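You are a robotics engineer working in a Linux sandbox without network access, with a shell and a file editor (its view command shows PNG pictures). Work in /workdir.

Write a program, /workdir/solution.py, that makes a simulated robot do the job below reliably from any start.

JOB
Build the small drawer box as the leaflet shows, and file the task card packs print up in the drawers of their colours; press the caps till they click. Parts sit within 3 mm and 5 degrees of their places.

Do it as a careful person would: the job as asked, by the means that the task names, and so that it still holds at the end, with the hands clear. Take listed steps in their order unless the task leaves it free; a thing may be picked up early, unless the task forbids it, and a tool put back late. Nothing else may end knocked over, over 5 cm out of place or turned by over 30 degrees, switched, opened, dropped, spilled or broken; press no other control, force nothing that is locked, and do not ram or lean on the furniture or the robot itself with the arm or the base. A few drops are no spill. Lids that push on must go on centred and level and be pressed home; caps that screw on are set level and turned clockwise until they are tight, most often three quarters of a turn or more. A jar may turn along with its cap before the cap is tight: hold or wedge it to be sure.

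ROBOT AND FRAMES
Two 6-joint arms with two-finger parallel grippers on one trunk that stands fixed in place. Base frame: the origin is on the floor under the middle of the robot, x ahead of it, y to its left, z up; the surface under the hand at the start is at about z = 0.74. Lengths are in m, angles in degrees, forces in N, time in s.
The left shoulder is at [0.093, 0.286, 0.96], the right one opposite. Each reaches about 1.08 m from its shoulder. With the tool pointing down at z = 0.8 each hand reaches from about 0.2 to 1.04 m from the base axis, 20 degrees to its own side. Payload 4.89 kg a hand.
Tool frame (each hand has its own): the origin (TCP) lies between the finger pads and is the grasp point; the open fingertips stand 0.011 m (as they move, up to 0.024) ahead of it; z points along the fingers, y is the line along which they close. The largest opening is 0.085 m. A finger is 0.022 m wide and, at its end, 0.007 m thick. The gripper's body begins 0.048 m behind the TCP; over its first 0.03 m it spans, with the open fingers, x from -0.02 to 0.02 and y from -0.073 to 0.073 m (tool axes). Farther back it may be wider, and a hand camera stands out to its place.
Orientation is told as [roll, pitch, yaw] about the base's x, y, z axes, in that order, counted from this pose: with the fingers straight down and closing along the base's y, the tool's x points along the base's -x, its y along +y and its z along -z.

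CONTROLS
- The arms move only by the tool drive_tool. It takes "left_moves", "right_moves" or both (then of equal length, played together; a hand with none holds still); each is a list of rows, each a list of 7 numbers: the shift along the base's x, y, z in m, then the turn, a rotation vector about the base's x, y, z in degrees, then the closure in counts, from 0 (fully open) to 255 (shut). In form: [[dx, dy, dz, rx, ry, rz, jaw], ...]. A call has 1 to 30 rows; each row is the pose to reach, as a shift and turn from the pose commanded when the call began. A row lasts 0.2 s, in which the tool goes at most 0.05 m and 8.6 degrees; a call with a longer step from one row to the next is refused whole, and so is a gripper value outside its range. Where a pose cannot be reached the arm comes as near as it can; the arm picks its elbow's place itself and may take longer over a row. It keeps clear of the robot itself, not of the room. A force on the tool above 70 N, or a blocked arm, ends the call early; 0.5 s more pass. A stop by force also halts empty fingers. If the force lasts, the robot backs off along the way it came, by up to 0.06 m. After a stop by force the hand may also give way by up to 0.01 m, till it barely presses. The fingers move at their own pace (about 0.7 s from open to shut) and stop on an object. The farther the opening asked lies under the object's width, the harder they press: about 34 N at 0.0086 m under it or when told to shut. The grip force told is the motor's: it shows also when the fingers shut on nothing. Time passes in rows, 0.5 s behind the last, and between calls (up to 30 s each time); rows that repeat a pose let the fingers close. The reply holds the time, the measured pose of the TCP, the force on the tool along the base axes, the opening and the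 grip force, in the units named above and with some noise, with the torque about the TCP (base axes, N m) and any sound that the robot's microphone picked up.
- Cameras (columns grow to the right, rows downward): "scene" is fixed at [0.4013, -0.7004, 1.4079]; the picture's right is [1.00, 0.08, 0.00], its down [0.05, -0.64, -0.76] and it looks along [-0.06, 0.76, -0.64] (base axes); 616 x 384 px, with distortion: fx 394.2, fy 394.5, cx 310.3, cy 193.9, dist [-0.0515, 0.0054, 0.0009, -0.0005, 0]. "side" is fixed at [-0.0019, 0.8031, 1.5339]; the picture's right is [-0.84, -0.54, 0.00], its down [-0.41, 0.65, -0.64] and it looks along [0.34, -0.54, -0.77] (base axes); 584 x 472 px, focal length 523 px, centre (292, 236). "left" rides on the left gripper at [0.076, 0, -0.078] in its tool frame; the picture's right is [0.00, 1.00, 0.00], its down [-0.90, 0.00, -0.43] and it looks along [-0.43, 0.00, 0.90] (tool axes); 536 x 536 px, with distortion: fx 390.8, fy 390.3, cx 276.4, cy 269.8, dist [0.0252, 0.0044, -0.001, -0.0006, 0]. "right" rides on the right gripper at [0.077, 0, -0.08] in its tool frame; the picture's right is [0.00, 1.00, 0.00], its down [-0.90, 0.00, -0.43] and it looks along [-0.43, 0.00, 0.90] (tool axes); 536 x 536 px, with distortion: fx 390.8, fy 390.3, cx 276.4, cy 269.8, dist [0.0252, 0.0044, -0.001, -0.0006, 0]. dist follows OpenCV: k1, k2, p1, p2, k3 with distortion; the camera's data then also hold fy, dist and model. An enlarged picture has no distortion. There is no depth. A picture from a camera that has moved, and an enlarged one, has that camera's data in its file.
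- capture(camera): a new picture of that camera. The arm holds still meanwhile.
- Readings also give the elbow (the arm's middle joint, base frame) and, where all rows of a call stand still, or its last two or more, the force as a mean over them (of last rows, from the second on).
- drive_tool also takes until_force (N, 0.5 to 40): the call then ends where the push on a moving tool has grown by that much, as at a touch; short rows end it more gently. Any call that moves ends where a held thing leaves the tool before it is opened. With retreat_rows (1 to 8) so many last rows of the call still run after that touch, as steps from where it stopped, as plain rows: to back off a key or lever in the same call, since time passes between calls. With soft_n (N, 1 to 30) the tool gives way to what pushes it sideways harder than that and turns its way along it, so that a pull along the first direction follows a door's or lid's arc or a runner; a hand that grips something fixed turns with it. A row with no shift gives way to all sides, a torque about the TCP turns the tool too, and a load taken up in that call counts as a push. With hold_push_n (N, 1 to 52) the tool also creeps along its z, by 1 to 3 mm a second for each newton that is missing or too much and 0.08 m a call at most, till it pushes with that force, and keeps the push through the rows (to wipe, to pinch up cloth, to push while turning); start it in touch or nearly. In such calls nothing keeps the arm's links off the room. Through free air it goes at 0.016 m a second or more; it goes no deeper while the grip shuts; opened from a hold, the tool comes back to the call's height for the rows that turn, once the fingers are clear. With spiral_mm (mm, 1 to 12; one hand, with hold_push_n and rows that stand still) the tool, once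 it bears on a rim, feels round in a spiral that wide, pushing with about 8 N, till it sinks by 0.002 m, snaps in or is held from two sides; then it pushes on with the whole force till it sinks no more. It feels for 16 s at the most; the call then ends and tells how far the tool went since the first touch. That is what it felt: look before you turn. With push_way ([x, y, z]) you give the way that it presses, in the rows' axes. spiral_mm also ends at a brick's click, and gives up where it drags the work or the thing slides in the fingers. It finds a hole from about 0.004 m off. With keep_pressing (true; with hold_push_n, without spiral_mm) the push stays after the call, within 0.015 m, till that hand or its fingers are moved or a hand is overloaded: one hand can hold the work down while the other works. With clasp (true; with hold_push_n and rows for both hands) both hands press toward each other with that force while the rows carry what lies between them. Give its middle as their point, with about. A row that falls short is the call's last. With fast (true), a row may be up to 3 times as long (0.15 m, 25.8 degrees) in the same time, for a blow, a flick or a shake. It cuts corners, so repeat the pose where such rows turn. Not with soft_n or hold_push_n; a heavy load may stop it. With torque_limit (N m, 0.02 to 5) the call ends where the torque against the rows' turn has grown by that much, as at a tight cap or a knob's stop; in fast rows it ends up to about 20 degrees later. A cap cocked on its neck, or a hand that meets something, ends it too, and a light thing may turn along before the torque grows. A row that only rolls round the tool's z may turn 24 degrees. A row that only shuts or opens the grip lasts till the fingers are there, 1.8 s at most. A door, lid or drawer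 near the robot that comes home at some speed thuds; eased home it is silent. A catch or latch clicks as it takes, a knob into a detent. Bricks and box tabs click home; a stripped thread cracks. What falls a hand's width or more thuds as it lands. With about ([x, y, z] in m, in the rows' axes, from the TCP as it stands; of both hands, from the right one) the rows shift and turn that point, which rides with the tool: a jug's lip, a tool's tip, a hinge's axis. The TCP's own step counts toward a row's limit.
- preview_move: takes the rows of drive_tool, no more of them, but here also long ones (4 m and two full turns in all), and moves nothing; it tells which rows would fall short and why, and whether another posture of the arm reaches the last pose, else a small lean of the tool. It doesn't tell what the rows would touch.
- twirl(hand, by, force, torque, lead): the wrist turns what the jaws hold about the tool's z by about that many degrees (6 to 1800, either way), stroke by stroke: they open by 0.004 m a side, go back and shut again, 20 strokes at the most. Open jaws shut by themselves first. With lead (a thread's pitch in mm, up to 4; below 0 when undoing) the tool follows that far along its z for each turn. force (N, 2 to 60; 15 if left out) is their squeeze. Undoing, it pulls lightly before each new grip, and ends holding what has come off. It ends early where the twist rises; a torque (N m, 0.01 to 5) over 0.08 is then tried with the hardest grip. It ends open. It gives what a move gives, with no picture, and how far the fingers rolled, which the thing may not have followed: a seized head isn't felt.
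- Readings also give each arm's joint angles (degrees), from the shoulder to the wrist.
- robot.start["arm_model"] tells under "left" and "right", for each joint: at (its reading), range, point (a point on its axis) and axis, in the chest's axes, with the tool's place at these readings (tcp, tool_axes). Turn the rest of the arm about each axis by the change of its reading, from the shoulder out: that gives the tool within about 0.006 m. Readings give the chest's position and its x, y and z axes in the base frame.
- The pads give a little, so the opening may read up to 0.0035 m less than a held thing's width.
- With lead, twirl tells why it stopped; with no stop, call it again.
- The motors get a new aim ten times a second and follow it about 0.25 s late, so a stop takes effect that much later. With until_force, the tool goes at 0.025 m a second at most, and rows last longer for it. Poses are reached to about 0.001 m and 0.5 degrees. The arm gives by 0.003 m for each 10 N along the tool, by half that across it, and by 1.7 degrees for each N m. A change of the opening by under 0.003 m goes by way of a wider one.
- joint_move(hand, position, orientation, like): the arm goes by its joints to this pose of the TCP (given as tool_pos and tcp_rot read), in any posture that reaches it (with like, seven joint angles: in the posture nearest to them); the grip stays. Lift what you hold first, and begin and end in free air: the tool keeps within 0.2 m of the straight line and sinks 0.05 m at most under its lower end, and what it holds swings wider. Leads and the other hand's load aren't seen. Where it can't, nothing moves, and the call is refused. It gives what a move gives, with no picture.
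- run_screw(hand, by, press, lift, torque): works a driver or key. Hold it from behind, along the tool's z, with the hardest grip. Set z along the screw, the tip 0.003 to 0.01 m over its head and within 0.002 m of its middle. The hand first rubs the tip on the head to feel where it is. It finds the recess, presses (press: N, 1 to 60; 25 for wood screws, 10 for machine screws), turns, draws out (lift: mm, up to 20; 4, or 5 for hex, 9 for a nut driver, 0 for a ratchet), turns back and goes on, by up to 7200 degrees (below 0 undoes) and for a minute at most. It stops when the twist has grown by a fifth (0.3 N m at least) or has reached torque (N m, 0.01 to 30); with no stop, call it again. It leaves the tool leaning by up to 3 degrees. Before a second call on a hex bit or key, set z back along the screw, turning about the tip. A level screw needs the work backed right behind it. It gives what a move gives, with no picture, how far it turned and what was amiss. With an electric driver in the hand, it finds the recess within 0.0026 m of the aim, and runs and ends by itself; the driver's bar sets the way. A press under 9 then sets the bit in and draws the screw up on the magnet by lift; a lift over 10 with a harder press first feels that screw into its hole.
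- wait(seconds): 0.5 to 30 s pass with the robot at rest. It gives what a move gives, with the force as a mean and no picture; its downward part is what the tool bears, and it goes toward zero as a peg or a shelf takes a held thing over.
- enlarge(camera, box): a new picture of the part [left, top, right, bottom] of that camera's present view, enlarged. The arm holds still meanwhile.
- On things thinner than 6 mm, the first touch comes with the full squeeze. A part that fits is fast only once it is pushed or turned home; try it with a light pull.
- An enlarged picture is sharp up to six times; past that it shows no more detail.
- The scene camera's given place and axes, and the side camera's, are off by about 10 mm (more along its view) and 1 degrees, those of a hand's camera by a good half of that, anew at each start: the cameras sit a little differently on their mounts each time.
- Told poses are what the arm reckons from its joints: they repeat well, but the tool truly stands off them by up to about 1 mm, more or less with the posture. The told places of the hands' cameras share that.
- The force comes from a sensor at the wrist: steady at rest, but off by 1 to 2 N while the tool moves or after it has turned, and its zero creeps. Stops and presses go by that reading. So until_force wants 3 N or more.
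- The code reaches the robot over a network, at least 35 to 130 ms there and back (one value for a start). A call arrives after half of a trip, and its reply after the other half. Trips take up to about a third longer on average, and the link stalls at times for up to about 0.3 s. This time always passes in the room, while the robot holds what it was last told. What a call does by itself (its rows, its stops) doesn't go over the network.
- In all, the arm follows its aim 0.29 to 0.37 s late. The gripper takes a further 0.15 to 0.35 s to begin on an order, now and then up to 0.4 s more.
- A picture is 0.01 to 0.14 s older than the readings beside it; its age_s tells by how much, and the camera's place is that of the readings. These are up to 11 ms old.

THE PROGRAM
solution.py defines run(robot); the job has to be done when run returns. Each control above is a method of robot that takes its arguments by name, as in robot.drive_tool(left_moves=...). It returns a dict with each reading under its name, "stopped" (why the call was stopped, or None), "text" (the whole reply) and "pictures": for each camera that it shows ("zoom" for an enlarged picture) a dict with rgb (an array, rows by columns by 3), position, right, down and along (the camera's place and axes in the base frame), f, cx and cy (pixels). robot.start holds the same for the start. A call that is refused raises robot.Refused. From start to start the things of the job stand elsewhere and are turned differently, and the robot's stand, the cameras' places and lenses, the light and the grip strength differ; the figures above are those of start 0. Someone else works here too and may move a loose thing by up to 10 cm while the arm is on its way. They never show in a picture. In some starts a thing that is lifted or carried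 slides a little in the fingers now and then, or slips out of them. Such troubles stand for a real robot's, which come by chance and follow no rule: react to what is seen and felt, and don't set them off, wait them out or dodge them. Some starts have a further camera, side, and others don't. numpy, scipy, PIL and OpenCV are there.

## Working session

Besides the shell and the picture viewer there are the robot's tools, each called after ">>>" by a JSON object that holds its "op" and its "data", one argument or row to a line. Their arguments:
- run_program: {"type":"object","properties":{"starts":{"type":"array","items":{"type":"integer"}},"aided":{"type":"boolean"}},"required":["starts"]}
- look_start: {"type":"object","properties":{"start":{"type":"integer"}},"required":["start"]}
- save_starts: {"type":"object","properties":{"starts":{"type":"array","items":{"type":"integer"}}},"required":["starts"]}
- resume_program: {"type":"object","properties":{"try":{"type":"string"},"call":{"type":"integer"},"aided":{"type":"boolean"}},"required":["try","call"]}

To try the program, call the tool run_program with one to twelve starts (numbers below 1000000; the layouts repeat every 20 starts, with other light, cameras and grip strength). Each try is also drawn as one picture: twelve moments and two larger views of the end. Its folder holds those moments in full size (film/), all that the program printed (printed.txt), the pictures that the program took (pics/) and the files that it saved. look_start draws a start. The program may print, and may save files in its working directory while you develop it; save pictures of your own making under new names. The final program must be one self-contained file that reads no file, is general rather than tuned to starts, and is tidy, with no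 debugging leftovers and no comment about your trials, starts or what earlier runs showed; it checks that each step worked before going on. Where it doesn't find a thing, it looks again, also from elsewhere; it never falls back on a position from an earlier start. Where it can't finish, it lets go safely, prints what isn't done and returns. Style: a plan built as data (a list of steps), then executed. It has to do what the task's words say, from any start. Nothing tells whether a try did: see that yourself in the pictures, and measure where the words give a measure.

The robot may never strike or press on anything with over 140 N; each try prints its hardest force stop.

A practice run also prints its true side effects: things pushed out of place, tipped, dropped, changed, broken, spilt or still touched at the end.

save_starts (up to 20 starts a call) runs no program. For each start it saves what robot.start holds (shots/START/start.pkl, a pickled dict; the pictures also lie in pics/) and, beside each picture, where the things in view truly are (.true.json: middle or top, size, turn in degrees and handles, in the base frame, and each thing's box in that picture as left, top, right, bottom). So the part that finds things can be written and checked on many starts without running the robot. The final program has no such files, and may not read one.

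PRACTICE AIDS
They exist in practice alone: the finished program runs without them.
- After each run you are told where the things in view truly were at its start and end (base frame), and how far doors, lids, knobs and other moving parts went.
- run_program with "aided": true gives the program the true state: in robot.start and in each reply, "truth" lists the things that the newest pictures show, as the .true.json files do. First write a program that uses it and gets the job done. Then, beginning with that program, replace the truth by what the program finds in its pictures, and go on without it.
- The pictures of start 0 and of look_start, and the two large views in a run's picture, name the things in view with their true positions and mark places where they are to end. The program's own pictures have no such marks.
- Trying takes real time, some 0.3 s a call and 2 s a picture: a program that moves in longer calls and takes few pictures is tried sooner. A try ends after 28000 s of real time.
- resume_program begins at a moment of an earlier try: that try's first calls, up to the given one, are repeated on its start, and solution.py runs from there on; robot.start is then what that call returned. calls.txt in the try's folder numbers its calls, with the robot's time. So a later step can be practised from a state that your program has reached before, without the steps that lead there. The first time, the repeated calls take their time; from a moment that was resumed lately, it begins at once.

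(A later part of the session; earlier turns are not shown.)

```bash
cd /workdir && cat src/c_parts.py src/d_find.py
```

```text
# ---------------------------------------------------------------- parts
# Each part has its origin under its middle; x runs across the box and y to its back.

TABLE, BOARD = 740.0, 6.0
COLOURS = ("green", "yellow", "pink", "blue")
SIDES = (1, -1)
FLIPS = (turn(), turn(x=180), turn(y=180), turn(z=180))


def patch(x, y, z, step=6.0):
    """Points that fill a level rectangle."""
    low, high = box(x, y, 0)
    spans = [np.linspace(a, b, int(np.ceil((b - a) / step)) + 1) for a, b in zip(low[:2], high[:2])]
    return np.array(list(itertools.product(*spans, [z])))


def loop(points, z):
    return [((*a, z), (*b, z)) for a, b in zip(points, points[1:] + points[:1])]


def border(x, y, z):
    return edges(box(x, y, (z, z)))


def short_edges(*solids):
    return [(a, b) for a, b in edges(*solids) if np.linalg.norm(np.subtract(a, b)) < 4]


def dots(lines, spacing=10.0):
    return Shape([], lines, spacing).points


def mirrored(items, axis=0):
    return [*items, *(np.multiply(item, 1 - 2 * np.eye(3)[axis]) for item in items)]


@dataclass(eq=False)
class Kind:
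    """A kind of part.

    pattern lists (tint, whether it is there, points); twins are the turns that the pattern can't tell apart,
    and the part itself is the same again after a yaw by period. blocks lists (tint, solid) as seen from any side,
    handles (solid, axis) that the fingers can span, and rests the turns after which it can lie, the better ones first.
    """
    name: str
    shape: Shape
    pattern: list
    twins: tuple = ()
    period: int = 360
    blocks: list = field(default_factory=list)
    grips: list = field(default_factory=list)
    handles: list = field(default_factory=list)
    rests: tuple = (FLIPS[:1],)

    def __post_init__(self):
        self.bounds = np.array([self.shape.solids[:, 0].min(axis=0), self.shape.solids[:, 1].max(axis=0)])
        self.middle = self.bounds.mean(axis=0)
        self.radius = np.linalg.norm(self.bounds[1] - self.middle)

    @property
    def centre(self):
        """The middle of its bulk, without knobs and handles."""
        return self.blocks[0][1].mean(axis=0)

    def turned(self, pose, spins):
        """The part's poses after each of these turns about its centre."""
        return [pose @ shift(*self.centre) @ spin @ shift(*-self.centre) for spin in spins]

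    def resting(self, spin):
        """The pose of the part at rest on the origin after this turn."""
        points = apply(spin, corners(self.bounds))
        return shift(*-apply(spin, self.centre)[:2], -points[:, 2].min()) @ spin

    @cached_property
    def all_grips(self):
        """Its usual grips, and those for any other way it may lie."""
        return self.grips + [grip for solid, axis in self.handles for grip in pinches(solid, axis) if all(
            clearances(self.shape.solids, apply(grip.pose, gripper_points(gap))).min() > 1.5 for gap in (grip.width + 4, grip.width + 20))]


FLOOR, POST_TOP, PIN_TOP = 12.0, 141.5, 156.0
PINS = [(58.75 * x, 42.5 * y) for y in SIDES for x in SIDES]
FRONT_POST = [(53.5, -46), (64, -46), (64, -34), (61, -34), (61, -39), (56.5, -39), (56.5, -34), (53.5, -34)]
BACK_POST = [(53.5, 34), (56.5, 34), (56.5, 39), (61, 39), (61, 34), (64, 34), (64, 54), (53.5, 54),
             (53.5, 49.75), (58.5, 49.75), (58.5, 45.25), (53.5, 45.25)]
POSTS = mirrored([box((53.5, 64), span, (FLOOR, POST_TOP)) for span in ((-46, -34), (34, 54))])
BASE = box(70, 60, (0, FLOOR))
FRAME = Kind("frame", Shape(
    [BASE, *POSTS, *(box((x - 2.5, x + 2.5), (y - 2.5, y + 2.5), (POST_TOP, PIN_TOP)) for x, y in PINS)],
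    [*edges(BASE), *border(45, (-58.1, -48.9), FLOOR + 0.2), *(line for line in edges(*POSTS) if line[0][2] != line[1][2]),
     *mirrored(loop(FRONT_POST, POST_TOP) + loop(BACK_POST, POST_TOP)) * 3,
     *(line for x, y in PINS for line in ring(x, y, PIN_TOP, 1.6))]),
    [("navy", True, patch(64, (-42, 54), 10, 12)), ("white", True, patch(40, (-54, -53), 10)),
     ("navy", False, dots(border(77, 67, 7), 15))], (turn(z=180),))

PITCH = 33
RUNNERS = [box((-10.25, -5.25), 43, (PITCH * k - 3, PITCH * k)) for k in (1, 2, 3)]
SIDE_SOLIDS = [box(1.75, 38.3, (0, 129)), box((-5.25, -1.75), 33.25, (0, 129)), *RUNNERS]
SIDE = Kind("side panel", Shape(SIDE_SOLIDS, edges(*SIDE_SOLIDS) + short_edges(*SIDE_SOLIDS[:2]) * 6),
            [*(("navy", True, patch((-2, -2), 31, z)) for z in (125, 112)),
             ("navy", False, np.vstack([patch((-2, -2), (44, 50), 125), patch((-2, -2), (-44, -50), 125)])),
             ("navy", False, np.vstack([patch((x, x), 30, 133) for x in (-11, 7)]))], (turn(z=180),))

BACK_SOLID = box(57.75, 1.75, (0, 129))
BACK = Kind("back panel", Shape([BACK_SOLID], edges(BACK_SOLID) + short_edges(BACK_SOLID) * 12),
            [*(("navy", True, patch(53, 0, z)) for z in (125, 112)),
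             ("navy", False, np.vstack(mirrored([patch((63, 69), 0, 125)]))),
             ("navy", False, np.vstack([patch(50, (y, y), 133) for y in (-8, 8)]))], (turn(y=90),), 180)

RIM = 28.0
WALLS = mirrored([box((49.5, 52.5), 43.75, (0, RIM))]) + mirrored([box(52.5, (40.75, 43.75), (0, RIM))], 1)
KNOB_LINES = [*mirrored([((7, -58, 14), (7, -52.5, 14)), ((3.8, -51, 14), (3.8, -44.5, 14))]),
              *(apply(shift(0, y, 14) @ turn(x=90), line) for y, radius in ((-61.25, 5.6), (-51.75, 6.8))
                for line in ring(0, 0, 0, radius)[:6])]
DRAWER = Kind("drawer", Shape(
    [*WALLS, box(52.5, 43.75, (0, 4.7)), box(1.5, 43.75, (0, 16.25)), box(4.5, (-61.25, -51.75), (9.5, 18.5))],
    [*edges(box(52.5, 43.75, (0, RIM))), *border(49.5, 40.75, RIM), *mirrored([((1.5, -40, 16.25), (1.5, 40, 16.25))]),
     *mirrored(border((1.5, 49.5), 40.75, 4.7)), *KNOB_LINES * 2]),
    [("strong", True, dots(border(46, 37, 22) + border(20, 15, 22))), ("strong", False, dots(border(60, 51, 16)))],
    (*FLIPS[1:], *(turn(z=90) @ flip for flip in FLIPS)))

PACK = Kind("pack", Shape([box(20, 35, (0, 18))], edges(box(20, 35, (0, 18)), *mirrored([box(20, (7, 7), (0, 18))], 1)), 2),
            [("strong", True, patch(16, 4, 18)), *(("pale", True, part) for part in mirrored([patch(16, (12, 31), 18)], 1)),
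             ("strong", False, dots(border(27, 14, 18), 6))])

LID = box(70, 56, (0, 5))
PLATE = Kind("top plate", Shape(
    [LID, box(30, 6, (19, 26)), *mirrored([box((22, 30), 5.5, (5, 19))])],
    [*edges(LID), *border(30, 6, 26), *(line for x, y in PINS for line in ring(x, y, 5, 3.9))]),
    [("navy", True, np.vstack(mirrored([patch(64, (18, 50), 4, 12)], 1))), ("metal", True, patch(25, 2, 26)),
     ("navy", False, dots(border(76, 62, 4), 15))], (turn(x=180),), 180)

CAP_RINGS = [ring(0, 0, z, radius, 32) for z, radius in ((0, 8), (12, 8), (15, 5))]
CAP = Kind("cap", Shape(
    [box(5.6, 5.6, (0, 12)), box(7.4, 3, (0, 12)), box(3, 7.4, (0, 12)), box(3.5, 3.5, (0, 15))],
    ring(0, 0, 0, 3.3, 16) + ring(0, 0, 15, 5, 16), 1.5,
    [*CAP_RINGS[0], *CAP_RINGS[1], *((a, b) for low, high in zip(CAP_RINGS, CAP_RINGS[1:]) for (a, _), (b, _) in zip(low, high))]),
    [("black", True, patch(4, 4, 9, 4)), ("black", False, dots(ring(0, 0, 9, 14, 16)))],
    (turn(), turn(y=180), *(turn(z=yaw) @ turn(y=90) for yaw in range(0, 360, 30))), 30)

FRAME.blocks = [("navy", BASE)]
SIDE.blocks = [("navy", box((-5.25, 1.75), 38, (0, 129)))]
BACK.blocks = [("navy", BACK_SOLID)]
DRAWER.blocks = [("strong", box(52.5, 43.75, (0, RIM)))]
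PACK.blocks = [("faint", PACK.bounds), ("strong", box(20, 7, (0, 18)))]
PLATE.blocks = [("navy", LID)]
CAP.blocks = [("black", box(7, 7, (0, 15)))]
# A pack's title and a drawer's knob tell which way round they lie.
MARKS = {PACK: patch(15, (20, 30), 18, 0.5), DRAWER: patch(9, (-62, -50), 16, 0.5)}

RACK = Kind("rack", Shape([box(9, 27, (0, 27))], []), [])
LEAFLET = Kind("leaflet", Shape([box(213, (0, 345), (-260, 0))], []), [])
LEAFLET_PLAN_VIEW = patch((61, 141), (22, 82), 0)


@dataclass(eq=False)
class Grip:
    """The tool's pose on a part, the part's width there and the opening to come with."""
    pose: np.ndarray
    width: float
    opening: float
    cost: float = 0.0


def grips(spots, yaws, width, opening, leans=(0, -12, 12, -25, 25), cost=0.0):
    """Grips from above whose fingertips end at these spots."""
    return [Grip(tool_pose(x, y, z, yaw, lean) @ shift(z=-fingertip(width) - abs(lean) / 12),
                 width, opening, cost + abs(lean) / 6)
            for x, y, z in spots for yaw in yaws for lean in leans]


def pinches(solid, axis):
    """Grips from all round across this axis of a solid, as deep as they go without reaching past it."""
    size, closing = solid[1] - solid[0], np.eye(3)[axis]
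    for way in np.vstack([np.delete(np.eye(3), axis, 0) * side for side in SIDES]):
        across, facing = np.cross(closing, way), shift(*solid.mean(axis=0))
        facing[:3, :3] = np.c_[across, closing, way]
        length, height = abs(size @ across), abs(size @ way)
        count = max(1, int(length / 22))
        for x, yaw, lean in itertools.product(22 * (np.arange(count) - (count - 1) / 2), ALONG, range(-60, 61, 15)):
            z = max(height / 2 - 20, 1.5 - height / 2) + 11 * abs(np.sin(np.radians(lean)))
            yield Grip(facing @ tool_pose(x, 0, z, yaw, lean) @ shift(z=-fingertip(size[axis])),
                       size[axis], min(size[axis] + 15, FULL_GAP), 12 + abs(x) / 10)


ACROSS, ALONG = (90, -90), (0, 180)
FRAME.grips = grips([(59 * side, y, 111) for side in SIDES for y in (-40, 44)], ACROSS, 10.4, 34, (0,))
SIDE.grips = grips([(-1.75, 0, 102.5)], ACROSS, 7, 26, (0, -15, 15))
BACK.grips = grips([(0, 0, 93)], ALONG, 3.5, 24, (0, -15, 15))
FRONT_GRIPS = grips([(x, -42.25, 8) for x in (-23, 23)], ALONG, 3, 22)
DRAWER.grips = (grips([(0, -2, 7)], ACROSS, 3, 22, (0, -12, 12, -22, 22)) + FRONT_GRIPS
                + grips([(x, 42.25, 8) for x in (-23, 23)], ALONG, 3, 22, cost=3))
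FOOT_GRIPS = [grip for y, cost in ((-22, 0), (-13, 5)) for opening in (56, 48)
              for grip in grips([(0, y, 7)], ACROSS, 40, opening, cost=cost + (56 - opening) / 2)]
TOUCHES = [Grip(tool_pose(x, y, 27, -90, lean) @ shift(11 * np.sign(lean), 0, -fingertip(8)), 8, 8, abs(x) / 5 - y / 10)
           for x in (-6, 0, 6) for y in (0, -14, -27) for lean in (0, 25, 45)]
PACK.grips = (grips([(0, 0, 4)], ACROSS, 40, 56) + grips([(0, y, 4) for y in (-22, -11, 0, 11, 22)], ACROSS, 40, 48, cost=4)
              + grips([(0, 0, 4)], ALONG, 70, 84, cost=6))
PLATE.grips = grips([(0, 0, 11)], ALONG, 12, 36)
# For a cap that has tipped over: the tool's angle to its axis, and where the fingertips end past and along that axis.
CAP_SLANTS = ((45, -0.3, 5), (60, 1.8, 8.5), (90, 1.8, 6), (90, 4, 6), (120, 1.8, 4.8), (135, 0, 6.5), (150, 0, 8), (180, 0, 8))
CAP.grips = (grips([(0, 0, 4)], range(0, 360, 30), 16, 32, (0, -15, 15, -28, 28))
             + [Grip(turn(z=yaw) @ tool_pose(-x, 0, z, 0, lean) @ turn(z=roll) @ shift(z=-fingertip(16)), 16, 28, 10 - x)
                for lean, x, z in CAP_SLANTS for yaw in range(0, 360, 30) for roll in ALONG])
PUSHES = [tool_pose(0, -43.75, 14.5, -90, lean) @ shift(-11, 0, -fingertip(36)) for lean in (27, 17)]

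FRAME.handles = [(post, 0) for post in POSTS]
SIDE.handles = ([(box((-5.25, 1.75), 38, (z - 15, z + 15)), 0) for z in range(15, 129, PITCH)]
                + [(box((-10.25, 2.9), 38.3, (z - 11, z + 11)), 1) for z in range(15, 129, PITCH)])
BACK.handles = [(BACK_SOLID, 1)]
DRAWER.handles = [(wall, np.argmin(wall[1] - wall[0])) for wall in WALLS] + [(DRAWER.blocks[0][1], 2)]
PACK.handles = [(PACK.bounds, axis) for axis in range(3)]
PLATE.handles = [(LID, 2), (box(30, 6, (7, 26)), 1)]
ON_SIDE = (turn(y=90), turn(y=-90), turn(x=-90), turn(x=90))
SIDE.rests, BACK.rests = (FLIPS[:2], ON_SIDE), (FLIPS[:2], ON_SIDE[:2])
CAP.rests, DRAWER.rests, PACK.rests = ((FLIPS[:1], sides, FLIPS[1:2]) for sides in (
    [turn(y=90) @ turn(z=roll) for roll in range(0, 360, 30)], ON_SIDE[:3], ON_SIDE))


# ---------------------------------------------------------------- finding parts

CHART_CORNER, CHART_SIZE, CELL = np.array([120.0, -760.0]), (420, 760), 2.0
HUES = {"green": (120, 40, 0.27), "yellow": (47, 14, 0.53), "pink": (341, 25, 0.28), "blue": (210, 13, 0.36)}


def table_colour(views):
    """The colour that the grey table has in these views."""
    pixels = np.vstack([view.tone[view.open_area > 0][::7] for view in views])
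    light = pixels.max(axis=1)
    pixels = pixels[(light > np.percentile(light, 35)) & (light < 250)]
    casts, cast = np.log(pixels[:, ::2] + 1) - np.log(pixels[:, 1:2] + 1), np.zeros(2)
    for radius in (0.2, 0.12, 0.08, 0.05, 0.05):
        near = np.linalg.norm(casts - cast, axis=1) < radius
        cast = np.median(casts[near], axis=0)
    return np.median(pixels[near], axis=0)


def tinted(view, tint, colour=None):
    """A mask of the pixels that have this tint."""
    hue, strength, light = view.shades
    navy = (np.abs(hue - 230) < 14) & (strength > 0.24) & (light < 0.95)
    if tint == "navy":
        return navy
    if tint == "white":
        return (strength < 0.2) & (light > 0.6)
    if tint == "metal":
        return (strength < 0.22) & (light > 0.25)
    if tint == "wood":
        return (np.abs(hue - 38) < 9) & (strength > 0.2) & (strength < 0.5) & (light > 0.3)
    if tint == "black":
        span = int(36 * view.focal[0] / (view.eye[2] - TABLE))
        ground = cv2.morphologyEx(light, cv2.MORPH_CLOSE, np.ones((span, span), np.uint8))
        return (light < np.minimum(0.62, 0.66 * ground)) & (light * strength < 0.11) & ~navy
    middle, width, least = HUES[colour]
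    if tint == "strong":
        return (np.abs(wrap(hue - middle)) < width) & (strength > least) & (light > 0.06) & ~(navy & (hue > 219))
    faint = (np.abs(wrap(hue - middle)) < width + 15) & (strength > 0.04)
    if tint == "faint":
        return faint & (strength > 0.08) & (light > 0.15) & ~navy & ((np.abs(hue - 31) > 11) | (strength > 0.53))
    return faint & (strength < least) & (light > 0.45)


def chart(views, tint, colour, z):
    """A map of the level z: the share of the views that show this tint there."""
    cells = np.float32([[0, 0], [40, 0], [0, 40], [40, 40]])
    total = np.zeros((*CHART_SIZE[::-1], 2), np.float32)
    for view in views:
        near = cells + np.float32((view.at_height(view.size / 2, z)[:2] - CHART_CORNER) / CELL)
        pixels = view.project(np.c_[CHART_CORNER + near * CELL, np.full(4, z)])
        layers = np.dstack([view.steepness * tinted(view, tint, colour), view.steepness])
        total += cv2.warpPerspective(layers, cv2.getPerspectiveTransform(np.float32(pixels), near), CHART_SIZE)
    return cv2.GaussianBlur(total[..., 0] / (total[..., 1] + 0.01), (0, 0), 0.6)


def search(kind, colour, views, floor=TABLE + 3):
    """Where this kind's pattern shows on the table: (likeness, pose), the best first."""
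    charts = {key: chart(views, key[0], colour, floor + key[1]) for key in {(tint, points[0, 2]) for tint, _, points in kind.pattern}}

    def likeness(places):
        shares = {True: [], False: []}
        for tint, there, points in kind.pattern:
            spots = (points[:, 0] + 1j * points[:, 1]) * np.exp(1j * np.radians(places[:, 2:]))
            cells = (np.dstack([spots.real, spots.imag]) + places[:, None, :2] - CHART_CORNER) / CELL
            shares[there].append(sample(charts[tint, points[0, 2]], cells).mean(axis=1))
        return (np.min(shares[True], axis=0) + np.mean(shares[True], axis=0)) / 2 - np.mean(shares[False], axis=0)

    chance = np.random.default_rng(0)
    tint, _, points = kind.pattern[0]
    seeds = np.argwhere(charts[tint, points[0, 2]] > 0.4)[:, ::-1] * CELL + CHART_CORNER
    if not len(seeds):
        return []
    places = np.c_[chance.choice(seeds, 30000), chance.uniform(-180, 180, 30000)]
    places = places[np.argsort(-np.concatenate([likeness(part) for part in np.split(places, 10)]))]
    found, apart = [], max(14, 0.4 * min(kind.bounds[1, :2] - kind.bounds[0, :2]))
    while len(places) and len(found) < (30 if kind is CAP else 12):
        place = places[0]
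        for size in (4, 3, 2, 1, 0.5):
            tries = np.vstack([place, place + size * chance.normal(size=(200, 3))])
            scores = likeness(tries)
            place = tries[scores.argmax()]
        places = places[1:][np.linalg.norm(places[1:, :2] - place[:2], axis=1) > apart]
        found.append((scores.max(), level(*place[:2], floor, place[2])))
    found.sort(key=lambda entry: -entry[0])
    return [entry for k, entry in enumerate(found) if all(distance(entry[1], pose) > apart for _, pose in found[:k])]


def bedded(kind, pose):
    """The pose laid flat on the table or a board, if it nearly is."""
    for rest in map(kind.resting, itertools.chain(*kind.rests)):
        place = pose @ inverse(rest)
        floor = TABLE + BOARD * (place[2, 3] > TABLE + BOARD / 2)
        if abs(place[2, 3] - floor) < 2.2 and tilt_of(place) < (17 if kind is CAP else 1.6):
            return level(*apply(pose, kind.centre)[:2], floor, yaw_of(place)) @ rest
    return pose


def clearest(kind, pose, views, count=4):
    """The views that show this place best."""
    points = apply(pose, corners(kind.bounds))
    shares = [np.mean(cv2.remap(view.steepness, np.float32(view.project(points)[None]), None, cv2.INTER_NEAREST) ** 0.15)
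              for view in views]
    return [views[k] for k in np.argsort(shares)[::-1][:count] if shares[k] > 0.3]


def mark_contrast(kind, pose, views):
    """How much light and dark shows where the part's mark would be; a middling amount if no view faces that."""
    points = apply(pose, MARKS[kind])
    lights = [sample(view.tone, view.project(points)[None]).sum(axis=2) for view in views
              if abs(unit(view.eye - points[0]) @ pose[:3, 2]) > 0.25 and not kind.shape.hides(pose, view.eye, points[:1])[0]]
    return np.median([light.std() / light.mean() for light in lights] or [0.07 if kind is PACK else 0.2])


def settle(kind, guess, views, others):
    """The best fit of a part that lies about there."""
    views = clearest(kind, guess, views)
    spin = {SIDE: (1.5, 1.5, 3), BACK: (1.5, 1.5, 3), FRAME: (1, 1, 3), CAP: (1 + 8 * abs(guess[2, 0]), 1, 0)}
    return fit(kind.shape, guess, views, (3, 3, 3, *spin.get(kind, (3, 3, 3))), others, axes=shift(*kind.middle))


def identify(kind, guess, views, others):
    """The best fit of a part that lies about there, whichever way round."""
    start = shift(*apply(guess, kind.centre) - kind.centre) if kind is CAP else guess
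    fits = [settle(kind, pose, views, others) for pose in (guess, *kind.turned(start, kind.twins))]
    found = max(fits, key=lambda other: other.count * (other.support + 0.03 * (other is fits[0]) - 0.5))
    if kind is CAP:
        found.pose = found.pose @ turn(z=-yaw_of(inverse(guess) @ found.pose))
    if kind in MARKS:
        rivals = [Fit(pose, found.support, found.count) if kind is PACK else settle(kind, pose, views, others)
                  for pose in kind.turned(found.pose, FLIPS if kind is PACK else FLIPS[::3])]
        views = clearest(kind, guess, views)
        found = max(rivals, key=lambda rival: 3 * rival.support + mark_contrast(kind, rival.pose, views) - angle(rival.pose, guess) / 1e5)
    return found


def close_look(kind, guess, views, others):
    """The best fit in a picture from near by, which also shows which way round a small part lies."""
    return (identify if kind in (PACK, CAP) else settle)(kind, guess, views, others)


def facets(solid, spacing):
    """Middles of small patches all over a solid's faces, and their areas as vectors."""
    counts = np.ceil((solid[1] - solid[0]) / spacing).astype(int)
    sizes = (solid[1] - solid[0]) / counts
    spans = [low + size * (np.arange(count) + 0.5) for low, size, count in zip(solid[0], sizes, counts)]
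    return np.array([(point, np.eye(3)[axis] * sizes.prod() / sizes[axis]) for axis in range(3)
                     for point in itertools.product(*spans[:axis], solid[:, axis], *spans[axis + 1:])]).swapaxes(0, 1)


def locate(kind, colour, views, others, alike, last):
    """Poses near the last known one in which a fallen part would cover its colours in all views, the best first.

    alike are point clouds of known things that account for these colours too.
    """
    def stains(view, tint):
        scale = view.focal[0] / (view.eye[2] - TABLE)
        mask = cv2.morphologyEx(np.uint8(tinted(view, tint, colour)), cv2.MORPH_CLOSE, np.ones([int(CREDIT * scale) | 1] * 2))
        mask = np.where(mask, 1 - view.outline(*alike), -0.5) * view.open_area
        return cv2.GaussianBlur(np.float32(mask), (0, 0), 0.3 * spacing * scale)

    def likeness(middles, spins):
        total, axes = 0, np.float32(spins.as_matrix()).swapaxes(1, 2)
        for (points, areas), images in blocks:
            points, areas = (points - centre) @ axes + middles[:, None], areas @ axes
            for view, image, depth in zip(views, images, depths):
                rays, pixels = middles - view.eye, view.project(points)
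                sizes = np.abs(areas @ rays[..., None])[..., 0] / np.linalg.norm(rays, axis=1)[:, None] ** 3
                shares = np.where(np.linalg.norm(points - view.eye, axis=2) < sample(depth, pixels) + 4, sample(image, pixels), -0.05)
                total += np.sum(sizes * np.where(points[..., 2] > TABLE - 3, shares, -1), axis=1)
        return total

    chance, centre, spacing = np.random.default_rng(0), kind.centre, 3 + kind.radius / 6
    depths = [view.depths(others) for view in views]
    blocks = [(facets(solid, spacing), [stains(view, tint) for view in views]) for tint, solid in kind.blocks]
    seeds = chance.uniform([-170, -170, 0], [170, 170, 175], (300, 300, 3)) + [*last[:2, 3], TABLE]
    shares = sum(sample(image, view.project(seeds)) for view, image in zip(views, blocks[-1][1]))
    seeds = seeds.reshape(-1, 3)[np.argsort(-shares.ravel())[:int(5 * kind.radius)]]
    middles, spins = chance.choice(seeds, 4000), Rotation.from_quat(chance.normal(size=(4000, 4)))
    best = np.argsort(-likeness(middles, spins))[:24]
    for size in np.geomspace(0.3, 0.02, 18):
        changes, parents = size * chance.normal(size=(24 * 24, 6)), np.repeat(best, 24)
        changes[::24] = 0
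        middles, spins = middles[parents] + changes[:, :3] * kind.radius / 2, Rotation.from_rotvec(changes[:, 3:]) * spins[parents]
        scores = likeness(middles, spins)
        best = scores.reshape(24, 24).argmax(axis=1) + 24 * np.arange(24)
    poses = []
    for index in best[np.argsort(-scores[best])]:
        pose = shift(*middles[index]) @ turn(*spins[index].as_rotvec(degrees=True)) @ shift(*-centre)
        pose = min(kind.turned(pose, FLIPS), key=lambda other: angle(other, last))
        if all(np.linalg.norm(apply(pose, centre) - apply(other, centre)) > 8 or kind is not CAP and angle(pose, other) > 8
               for other in poses):
            poses.append(pose)
    return poses[:3]


def refine(kind, guess, views, others):
    """The best fit that the edges lead to from a rough guess."""
    def loose(pose):
        return fit(kind.shape, pose, views, [5] * 6, others, axes=shift(*kind.middle))

    found, lengthwise = identify(kind, guess, views, others), np.eye(3)[np.argmax(kind.bounds[1] - kind.bounds[0])]
    for slides in ([0], [-14, 14, -30, 30]):
        if found.support < 0.75 and kind is not CAP:
            guesses = [pose @ shift(*slide * lengthwise) for slide in slides for pose in kind.turned(found.pose, FLIPS[::3])]
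            rough = max(map(loose, guesses), key=lambda other: other.support)
            found = max(found, identify(kind, loose(rough.pose).pose, views, others), key=lambda other: other.support)
    return found


def sweep(kind, guess, views, others):
    """The best fit of a part that may have been pushed by a few cm."""
    fits, steps = [settle(kind, guess, views, others)], range(-24, 25, 12)
    if fits[0].support < 0.72:
        rough = [settle(kind, guess @ level(x, y, 0, yaw), clearest(kind, guess, views, 1), others)
                 for x, y, yaw in itertools.product(steps, steps, (-8, 0, 8))]
        fits += [settle(kind, found.pose, views, others) for found in sorted(rough, key=lambda found: -found.evidence)[:3]]
    return max(fits, key=lambda found: found.support)


def settle_flat(kind, guess, views, others):
    """The best fit of a part whose height and tilt are known."""
    return fit(kind.shape, guess, clearest(kind, guess, views), (2, 2, 0.1, 0.02, 0.02, 2), others, axes=shift(*kind.middle))


def agreement(thing, pose, views, others):
    """The share of the thing's visible pattern that has the right tint."""
    hits = []
    for view, (tint, there, points) in itertools.product(views, thing.kind.pattern):
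        if there:
            points = apply(pose, points)
            pixels = np.round(view.project(points)).astype(int).clip(0, view.size - 1)
            seen = view.open_area[pixels[:, 1], pixels[:, 0]] > 0
            for shape, place in others:
                seen &= ~shape.hides(place, view.eye, points)
            hits += list(tinted(view, tint, thing.colour)[pixels[seen, 1], pixels[seen, 0]])
    return np.mean(hits) if len(hits) > 5 else 1.0


def convincing(thing, found, views, others):
    if thing.carrier:
        return found.support > (0.6 if len(views) > 1 and thing.kind is BACK else 0.72)
    if found.support > 0.8 and found.evidence > 40:
        return True
    return found.support > (0.6 if thing.kind is SIDE else 0.66) and agreement(thing, found.pose, views, others) > 0.5
```

```bash
cd /workdir && cat src/e_bench.py
```

```text
# ---------------------------------------------------------------- the bench

# Where each camera stands to see the whole table: x, y to its own side, z, yaw and lean.
SURVEY = ((370, 410, 1210, 0, 25), (620, 420, 1220, 0, 25), (500, 300, 1180, -60, 10), (640, 190, 1230, 0, 28),
          (400, 160, 1200, 0, 25), (360, 170, 1200, 0, -8), (400, 50, 1200, 0, -5))
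HOVER, SAFE = 65.0, 1040.0


@dataclass(eq=False)
class Thing:
    """A part or a fixture; its offset counts from what carries it, else from the base.

    bound holds the carrier and the seat that it was last brought to.
    """
    kind: Kind
    colour: str = None
    offset: np.ndarray = None
    carrier: object = None
    lost: bool = True
    bound: tuple = None

    @property
    def name(self):
        return f"{self.colour} {self.kind.name}" if self.colour else self.kind.name

    @property
    def pose(self):
        return self.carrier.pose @ self.offset if self.carrier else self.offset

    def put(self, pose, carrier=None):
        self.offset, self.carrier, self.lost = inverse(carrier.pose) @ pose if carrier else pose, carrier, False

    def bed(self):
        if self.kind in (DRAWER, PACK, PLATE, CAP):
            self.put(bedded(self.kind, self.pose), self.carrier)

    def rides_on(self, other):
        return self is other or self.carrier is other or isinstance(self.carrier, Thing) and self.carrier.rides_on(other)

    def hull(self, margin=0.0):
        return apply(self.pose, corners(self.kind.bounds + [[-margin], [margin]]))

    def holds(self, other):
        """Whether the other thing reaches into this one."""
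        points = apply(inverse(self.pose) @ other.pose, skin(other.kind.bounds, 8))
        return ((points > self.kind.bounds[0] + 2) & (points < self.kind.bounds[1] - 2)).all(axis=1).any()

    def distances(self, points):
        solids = self.kind.bounds[None] if self.kind in (DRAWER, CAP, RACK) else self.kind.shape.solids
        return clearances(solids, apply(inverse(self.pose), points))


def lies_at(thing, pose, slack=2.6, swing=4.5):
    error = inverse(pose) @ thing.pose
    twist = 0 if thing.kind is CAP else wrap(yaw_of(error), thing.kind.period)
    return (np.linalg.norm(apply(error, thing.kind.middle) - thing.kind.middle) < slack
            and np.hypot(tilt_of(error), twist) < swing)


def fixture(name, solid, pose):
    return Thing(Kind(name, Shape([solid], []), []), offset=pose, lost=False)


def find_leaflet(spots, views):
    """The leaflet on its stand: the widest steep plane that these spots lie in."""
    spots = spots[(np.abs(spots[:, 2] - TABLE - 180) < 145) & (np.abs(spots[:, 1] - 80) < 450)]
    sparse = spots[np.unique(np.round(spots / 20), axis=0, return_index=True)[1]]
    best = []
    for a, b, c in np.random.default_rng(0).choice(sparse, (3000, 3)) if len(sparse) else []:
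        normal = unit(np.cross(b - a, c - a))
        near = sparse[np.abs((sparse - a) @ normal) < 4]
        if 0.3 < abs(normal[2]) < 0.7 and len(near) > len(best):
            best = near
    if len(best) < 10:
        raise Setback("the leaflet is not to be seen")
    normal = np.linalg.svd(best - best.mean(axis=0), full_matrices=False)[2][2]
    normal *= np.sign(normal[2])
    across = unit(np.cross([0, 0, 1], normal))
    pose = shift(*best.mean(axis=0))
    pose[:3, :3] = np.c_[across, np.cross(normal, across), normal]
    pose = pose @ shift(y=(TABLE - pose[2, 3]) / pose[2, 1])
    # The navy plan view in the bottom row tells where the sheet lies within its plane.
    offsets = np.arange(-180, 181, 4)
    points = np.array([apply(pose @ shift(x), LEAFLET_PLAN_VIEW) for x in offsets])
    navy = sum(sample(np.float32(tinted(view, "navy") * view.open_area), view.project(points)) for view in views)
    return Thing(LEAFLET, offset=pose @ shift(offsets[navy.mean(axis=1).argmax()]), lost=False)


def find_boards(views, middle):
    """The wooden boards that lie on the table round this point."""
    wood = np.uint8(chart(views, "wood", None, TABLE + BOARD) > 0.5)
    wood = cv2.morphologyEx(wood, cv2.MORPH_OPEN, np.ones((5, 5), np.uint8))
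    count, labels = cv2.connectedComponents(cv2.dilate(wood, np.ones((5, 5), np.uint8)))
    boards = []
    for label in range(1, count):
        cells = np.argwhere((labels == label) & (wood > 0))[:, ::-1] * CELL + CHART_CORNER
        centre, size, yaw = cv2.minAreaRect(np.float32(cells))
        if len(cells) > 1500 and max(size) < 500 and np.linalg.norm(centre - middle) < 500:
            boards.append(fixture("board", box(size[0] / 2 + 1, size[1] / 2 + 1, (0, BOARD - 1)), level(*centre, TABLE, yaw)))
    return boards


class Bench:
    """The two hands, and what is known of the things on the table."""

    def __init__(self, robot):
        self.hands = [Hand(robot, "left"), Hand(robot, "right")]
        self.frame, self.plate, self.back = Thing(FRAME), Thing(PLATE), Thing(BACK)
        self.sides, self.caps = [Thing(SIDE) for _ in SIDES], [Thing(CAP) for _ in PINS]
        self.drawers = {colour: Thing(DRAWER, colour) for colour in COLOURS}
        self.packs = {colour: [Thing(PACK, colour) for _ in SIDES] for colour in COLOURS}
        self.parts = [self.plate, self.frame, self.back, *self.sides, *self.drawers.values(),
                      *itertools.chain(*self.packs.values()), *self.caps]
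        self.boards, self.racks, self.leaflet, self.site, self.area = [], [], None, None, None
        self.tried = Counter()

    # -- room

    def around(self, *ignored):
        """Everything whose place is known, without these and what they carry."""
        return [thing for thing in (*self.parts, *self.boards, *self.racks, self.leaflet)
                if thing and thing.offset is not None and not any(thing.rides_on(other) for other in ignored if other)]

    def riders(self, carrier):
        return [thing for thing in self.parts if thing.carrier is carrier]

    def known(self):
        return [thing for thing in self.around(*self.boards, *self.racks) if not thing.lost]

    def screens(self, thing):
        """What may hide this thing from a camera."""
        return [(other.kind.shape, other.pose) for other in self.known() if other is not thing]

    def gaps(self, points, *ignored):
        """How near these points come to each thing, where that is under 50 mm."""
        gaps = [50.0]
        for thing in self.around(*ignored):
            hull = thing.hull(50)
            near = points[((points > hull.min(axis=0)) & (points < hull.max(axis=0))).all(axis=1)]
            if len(near):
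                gaps.append(thing.distances(near).min())
        return np.array(gaps)

    def path(self, hand, start, goal):
        """Poses that go up, over everything in the way and down to the goal; a load stays as low as it can."""
        def clearance(a, b):
            poses = between(raised(a, -a[2, 3]), raised(b, -b[2, 3]), 25, 9)
            points = np.vstack([part for pose in poses for part in (hand.body(pose, gap)[::2], apply(pose, load))])
            lowest = max(floor, TABLE + 25 - points[:, 2].min())
            return next((z for z in np.arange(lowest, 1200, 15) if self.gaps(points + [0, 0, z], hand).min() > margin), 1200)

        ends = start[2, 3], goal[2, 3]
        gap, margin, floor = (hand.gap, 22, min(ends)) if hand.load else (FULL_GAP, 30, max(ends))
        load = apply(hand.load.offset, skin(hand.load.kind.bounds, 12)) if hand.load else np.zeros((1, 3))
        way = [start, *hand.swing(start, raised(goal, ends[0] - ends[1]))]
        heights = np.array([ends[0], *map(clearance, way, way[1:]), ends[1]])
        heights = np.minimum(np.maximum.accumulate(heights), np.maximum.accumulate(heights[::-1])[::-1])
        poses = [start]
        for pose, z in zip([*way[1:], goal], heights[1:]):
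            if abs(z - poses[-1][2, 3]) > 0.1:
                corner = raised(poses[-1], z - poses[-1][2, 3])
                poses += [poses[-1], *between(poses[-1], corner, 45, 8), corner]
            poses.append(raised(pose, z - pose[2, 3]))
        return [*poses[1:], goal]

    def route(self, hand, goal):
        """Takes the hand to the goal, if need be by way of open air on its own side; gives whether it can."""
        poses = self.path(hand, hand.pose, goal)
        if not hand.follows(poses):
            via = tool_pose(450, 220 * hand.side, SAFE)
            poses = self.path(hand, hand.pose, via) + self.path(hand, via, goal)
            if not hand.follows(poses):
                return False
        hand.drive(poses)
        return True

    def make_way(self, hand):
        for other in sorted(self.hands, key=lambda other: other.pose[2, 3]):
            if other is not hand and distance(other.pose, other.rest) > 30:
                self.route(other, other.rest)

    def travel(self, hand, goal):
        self.make_way(hand)
        if not self.route(hand, goal):
            raise Setback(f"the {hand.name} hand finds no way")

    # -- looking

    def peer(self, hand, pose):
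        """Takes the open hand to a place to look from, if it can go there."""
        if self.gaps(hand.body(pose, FULL_GAP)).min() < 35:
            return False
        self.make_way(hand)
        hand.set_gap(FULL_GAP)
        return self.route(hand, pose)

    def look_at(self, thing, count=2, margin=15.0, hand=None):
        """Pictures of the thing and this much round it, from directions that differ."""
        middle, screens = apply(thing.pose, thing.kind.middle), self.screens(thing)
        marks = apply(thing.pose, skin(thing.kind.bounds, 30))
        options = []
        for arm, yaw, lean, far in itertools.product([hand] if hand else self.hands, range(0, 360, 30), (0, 12, 26, 40), (0, 70)):
            pose = tool_pose(*middle, yaw, lean) @ shift(*-arm.mount[:3, 3])
            back = (pose @ arm.mount)[:3, :3] @ [0, 0.12, -1]
            pose = shift(*back * (max(1.7 * (thing.kind.radius + margin) + 70, (SAFE - pose[2, 3]) / back[2]) + far)) @ pose
            if arm.reaches(pose) and abs(arm.wrist(pose)) < 125:
                eye = (pose @ arm.mount)[:3, 3]
                hidden = np.mean(np.any([shape.hides(place, eye, marks) for shape, place in screens] or [[0]], axis=0))
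                cost = 10 * hidden + far / 90 + np.linalg.norm(middle[:2] - arm.base) / 150
                options.append((cost, arm, pose, unit(eye - middle)))
        views, ways = [], []
        while options and len(views) < count:
            options.sort(key=lambda o: o[0] + angle(o[1].pose, o[2]) / 90 + sum(
                12 * max(0, 0.6 - np.linalg.norm(o[3] - way)) + 3 * (o[1] is not view.hand) for way, view in zip(ways, views)))
            _, arm, pose, way = options.pop(0)
            if self.peer(arm, pose):
                views.append(arm.look(thing.hull(margin)))
                ways.append(way)
        return views

    def confirm(self, thing, views, method=settle):
        """Whether the views show the thing about where it is thought to be; if so, its place is put right."""
        found = method(thing.kind, thing.pose, views, self.screens(thing))
        good = convincing(thing, found, views, self.screens(thing))
        if good:
            thing.put(found.pose, thing.carrier)
        return good

    def taken(self, kind, pose):
        """Whether a known thing is where a part in this pose would be."""
        points = apply(pose, [kind.middle, [0, 0, 5]])
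        return any(other.distances(points).min() < 3 or np.linalg.norm(points[0] - apply(other.pose, other.kind.middle)) < 14
                   for other in self.known() if other.kind is kind or other.kind is not DRAWER)

    def spot(self, things, views):
        """Looks for lost things of one sort in these views, and once more at each doubtful place."""
        def remoteness(pose):
            return min([distance(pose, other.pose) for other in self.parts if not other.lost], default=0) / 1500

        kind, colour = things[0].kind, things[0].colour
        candidates = [(likeness - remoteness(pose), pose) for likeness, pose in search(kind, colour, views)]
        candidates = sorted((entry for entry in candidates if entry[0] > 0.3 and not self.taken(kind, entry[1])), key=lambda entry: -entry[0])
        fits = [(likeness, identify(kind, pose, views, self.screens(None))) for likeness, pose in candidates[:2 * len(things) + 1]]
        for likeness, found in sorted(fits, key=lambda entry: -entry[0] - entry[1].support):
            thing = next((thing for thing in things if thing.lost), None)
            if thing and likeness + found.support > 0.9 and not self.taken(kind, found.pose):
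                candidate = Thing(kind, colour, found.pose)
                if likeness < (0.72 if kind is CAP else 0.55) or found.support < 0.7 or tilt_of(found.pose) > 45:
                    nearer = self.look_at(candidate)
                    found = identify(kind, found.pose, nearer, self.screens(None))
                    if not convincing(candidate, found, nearer, self.screens(None)):
                        continue
                thing.put(found.pose)
        return not any(thing.lost for thing in things)

    def overview(self, hand):
        """Pictures of this hand's half of the table, each time from slightly other places."""
        aside = 25 * wrap(self.tried[hand], 3)
        self.tried[hand] += 1
        poses = [tool_pose(x + aside, y * hand.side + 40 + aside, z, yaw * hand.side, lean) for x, y, z, yaw, lean in SURVEY]
        return [hand.look() for pose in poses if self.peer(hand, pose @ shift(*-CAMERA_MOUNT[:3, 3]))]

    def trace(self, thing, views):
        """Looks in these views for a thing that may have come to lie in any way."""
        kind, screens = thing.kind, self.screens(thing)
        alike = [apply(other.pose, corners(solid)) for other in self.known() for solid in other.kind.shape.solids
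                 if not other.rides_on(thing) and (other.colour == thing.colour or other is self.leaflet)]
        fits = []
        for pose in locate(kind, thing.colour, views, screens, alike, thing.pose):
            found = refine(kind, pose, views, screens)
            if not self.taken(kind, found.pose) and convincing(thing, found, views, screens):
                fits.append(found)
                if found.support > 0.8:
                    break
        if fits:
            thing.put(max(fits, key=lambda found: found.count * (found.support - 0.5)).pose)
        return bool(fits)

    def find_again(self, thing):
        """Finds a thing that is not where it was: in its seat, round that place or anywhere on the table."""
        place = Thing(thing.kind, offset=level(*thing.pose[:2, 3], TABLE))
        if thing.bound:
            seated = Thing(thing.kind, thing.colour, thing.bound[1], thing.bound[0])
            if distance(seated.pose, raised(place.pose, seated.pose[2, 3] - TABLE)) < 60:
                found = close_look(thing.kind, seated.pose, self.look_at(seated), self.screens(thing))
                if found.support > 0.75:
                    thing.put(found.pose, seated.carrier)
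                    return
        thing.put(thing.pose)
        thing.lost = True
        views = self.look_at(place, 4, max(30, 170 - thing.kind.radius))
        if self.riders(thing) and self.confirm(thing, views, sweep) or thing is not self.frame and self.trace(thing, views):
            return
        if not self.spot([thing], views) and not self.spot([thing], [view for hand in self.hands for view in self.overview(hand)]):
            raise Setback(f"the {thing.name} is not to be seen")

    # -- handling

    def ways(self, thing, start, goals, holds):
        """Each hand, grip and goal by which the thing can go on from this pose; those with the most room come first."""
        def crowding(hand, pose, grip, *gaps):
            tool = pose @ grip.pose
            leaving = np.vstack([hand.body(backed(tool, way), gaps[0])[way % 3::3] for way in (12, 25, 41)])
            points = np.vstack([leaving, *(hand.body(tool, gap) for gap in gaps)])
            if points[:, 2].min() < TABLE - 0.5 or thing.kind is SIDE and thing.distances(leaving).min() < 0.5:
                return np.inf
            room = self.gaps(points, thing)
            return np.inf if room.min() < 0.5 else np.sum((12 - room).clip(0) ** 2) / 10 + max(0, tilt_of(tool @ DOWN) - 35) / 5

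        def suits(hand, tool):
            return tilt_of(tool @ DOWN) < 68 and hand.reaches(tool) and hand.reaches(raised(tool, HOVER))

        options = []
        for grip, hand in itertools.product(holds, self.hands):
            tool = start @ grip.pose
            if suits(hand, tool) and any(tilt_of(goal @ grip.pose @ DOWN) < 68 for goal in goals):
                cost = grip.cost + 2 * self.tried[thing, grip] ** 2 + crowding(hand, start, grip, grip.opening, grip.width)
                cost += abs(hand.wrist(tool)) / 120 + np.linalg.norm(tool[:2, 3] - hand.base) / 100
                options += [[cost + abs(hand.wrist(goal @ grip.pose)) / 60, False, hand, grip, goal]
                            for goal in goals if cost < np.inf and suits(hand, goal @ grip.pose)]
        offered = Counter()
        while options:
            options.sort(key=lambda option: option[0])
            cost, complete, hand, grip, goal = options.pop(0)
            if not complete and offered[hand, grip] < 3:
                options.append([cost + crowding(hand, goal, grip, min(grip.width + 8, FULL_GAP)), True, hand, grip, goal])
            elif cost < np.inf and offered[hand, grip] < 3:
                offered[hand, grip] += 1
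                yield hand, grip, goal

    def manages(self, hand, first, second):
        self.make_way(hand)
        return hand.follows(hand.swing(hand.pose, first)[::-3][::-1] + hand.swing(first, second)[::-3][::-1])

    def choose(self, thing, goals, holds):
        """The best hand, grip and goal that the arm can manage, if there are such."""
        return next(((hand, grip, goal) for hand, grip, goal in itertools.islice(self.ways(thing, thing.pose, goals, holds), 40)
                     if self.manages(hand, thing.pose @ grip.pose, goal @ grip.pose)), None)

    def approach(self, thing, hand, grip):
        """Brings the open fingers round the thing; gives whether it is still there between them."""
        hand.set_gap(FULL_GAP)
        self.travel(hand, backed(thing.pose @ grip.pose, HOVER))
        thought = thing.pose
        if not self.confirm(thing, [hand.look(thing.hull(12))], close_look):
            return False
        if not lies_at(thing, thought, 15, 15):
            raise Setback(f"the {thing.name} lies otherwise than it seemed")
        thing.bed()
        tool = thing.pose @ grip.pose
        hand.grip(grip.opening)
        hand.move(backed(tool, min(thing.hull()[:, 2].max() + 35 - tool[2, 3], HOVER)), rest=0)
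        hand.move(tool, step=10, until_force=8)
        if distance(hand.pose, tool) < 2.5 and self.stays(thing, hand.look()):
            return True
        hand.rise(HOVER)
        return False

    def stays(self, thing, view, slack=3.5):
        found = fit(thing.kind.shape, thing.pose, [view], (2, 2, 1, 1, 1, 2), self.screens(thing))
        return found.evidence > -20 and distance(found.pose, thing.pose) < slack

    def take(self, thing, goals, holds):
        """Grips the thing so that it can go to one of the goals; gives the hand and that goal, if there are such."""
        thing.bed()
        choice = self.choose(thing, goals, holds)
        if not choice:
            return None
        hand, grip, goal = choice
        self.tried[thing, grip] += 1
        if not self.approach(thing, hand, grip):
            self.lose(thing, "is not where it was seen")
        hand.grip(0)
        if abs(hand.gap - grip.width + 1) > 3.5:
            hand.grip(grip.opening)
            hand.rise(HOVER)
            self.lose(thing, "is not between the fingers")
        seen = apply(inverse(hand.pose), (thing.pose @ grip.pose)[:3, 3])
        thing.put(hand.pose @ shift(seen[0]) @ inverse(grip.pose), hand)
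        hand.load, hand.source = thing, hand.pose
        return hand, goal

    def lose(self, thing, why):
        thing.lost = True
        raise Setback(f"the {thing.name} {why}")

    def check_load(self, hand, *views):
        """Measures how the held thing sits in the fingers, also where it has slid down or aside between them."""
        def measure(slide):
            return fit(thing.kind.shape, thing.pose @ pads @ slide @ inverse(pads), views, (2, 0.4, 2, 0.7, 3, 0.7),
                       self.screens(thing), axes=pads @ inverse(slide))

        def likeliest(slides):
            return max(map(measure, slides), key=lambda found: min(found.support, found.count / 30)
                       - distance(found.pose @ pads, thing.pose @ pads) / 400 - angle(found.pose, thing.pose) / 150)

        thing = hand.load
        pads = inverse(thing.offset) @ shift(z=15)
        sags = [shift(*hand.pose[2, :3] * [-way, 0, -way]) for way in range(0, 19, 3)]
        found = likeliest(sags)
        if found.support < 0.8:
            found = likeliest(sag @ shift(x) @ turn(y=tip) for sag in sags[::2] for x in range(-12, 13, 6) for tip in range(-20, 21, 10))
        if found.support < 0.6:
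            raise Setback(f"the {thing.name} does not sit in the fingers as it should")
        thing.put(found.pose, hand)

    def release(self, hand, carrier=None, wider=14.0):
        thing, hand.load = hand.load, None
        thing.put(thing.pose, carrier)
        hand.grip(min(hand.gap + wider, FULL_GAP))
```

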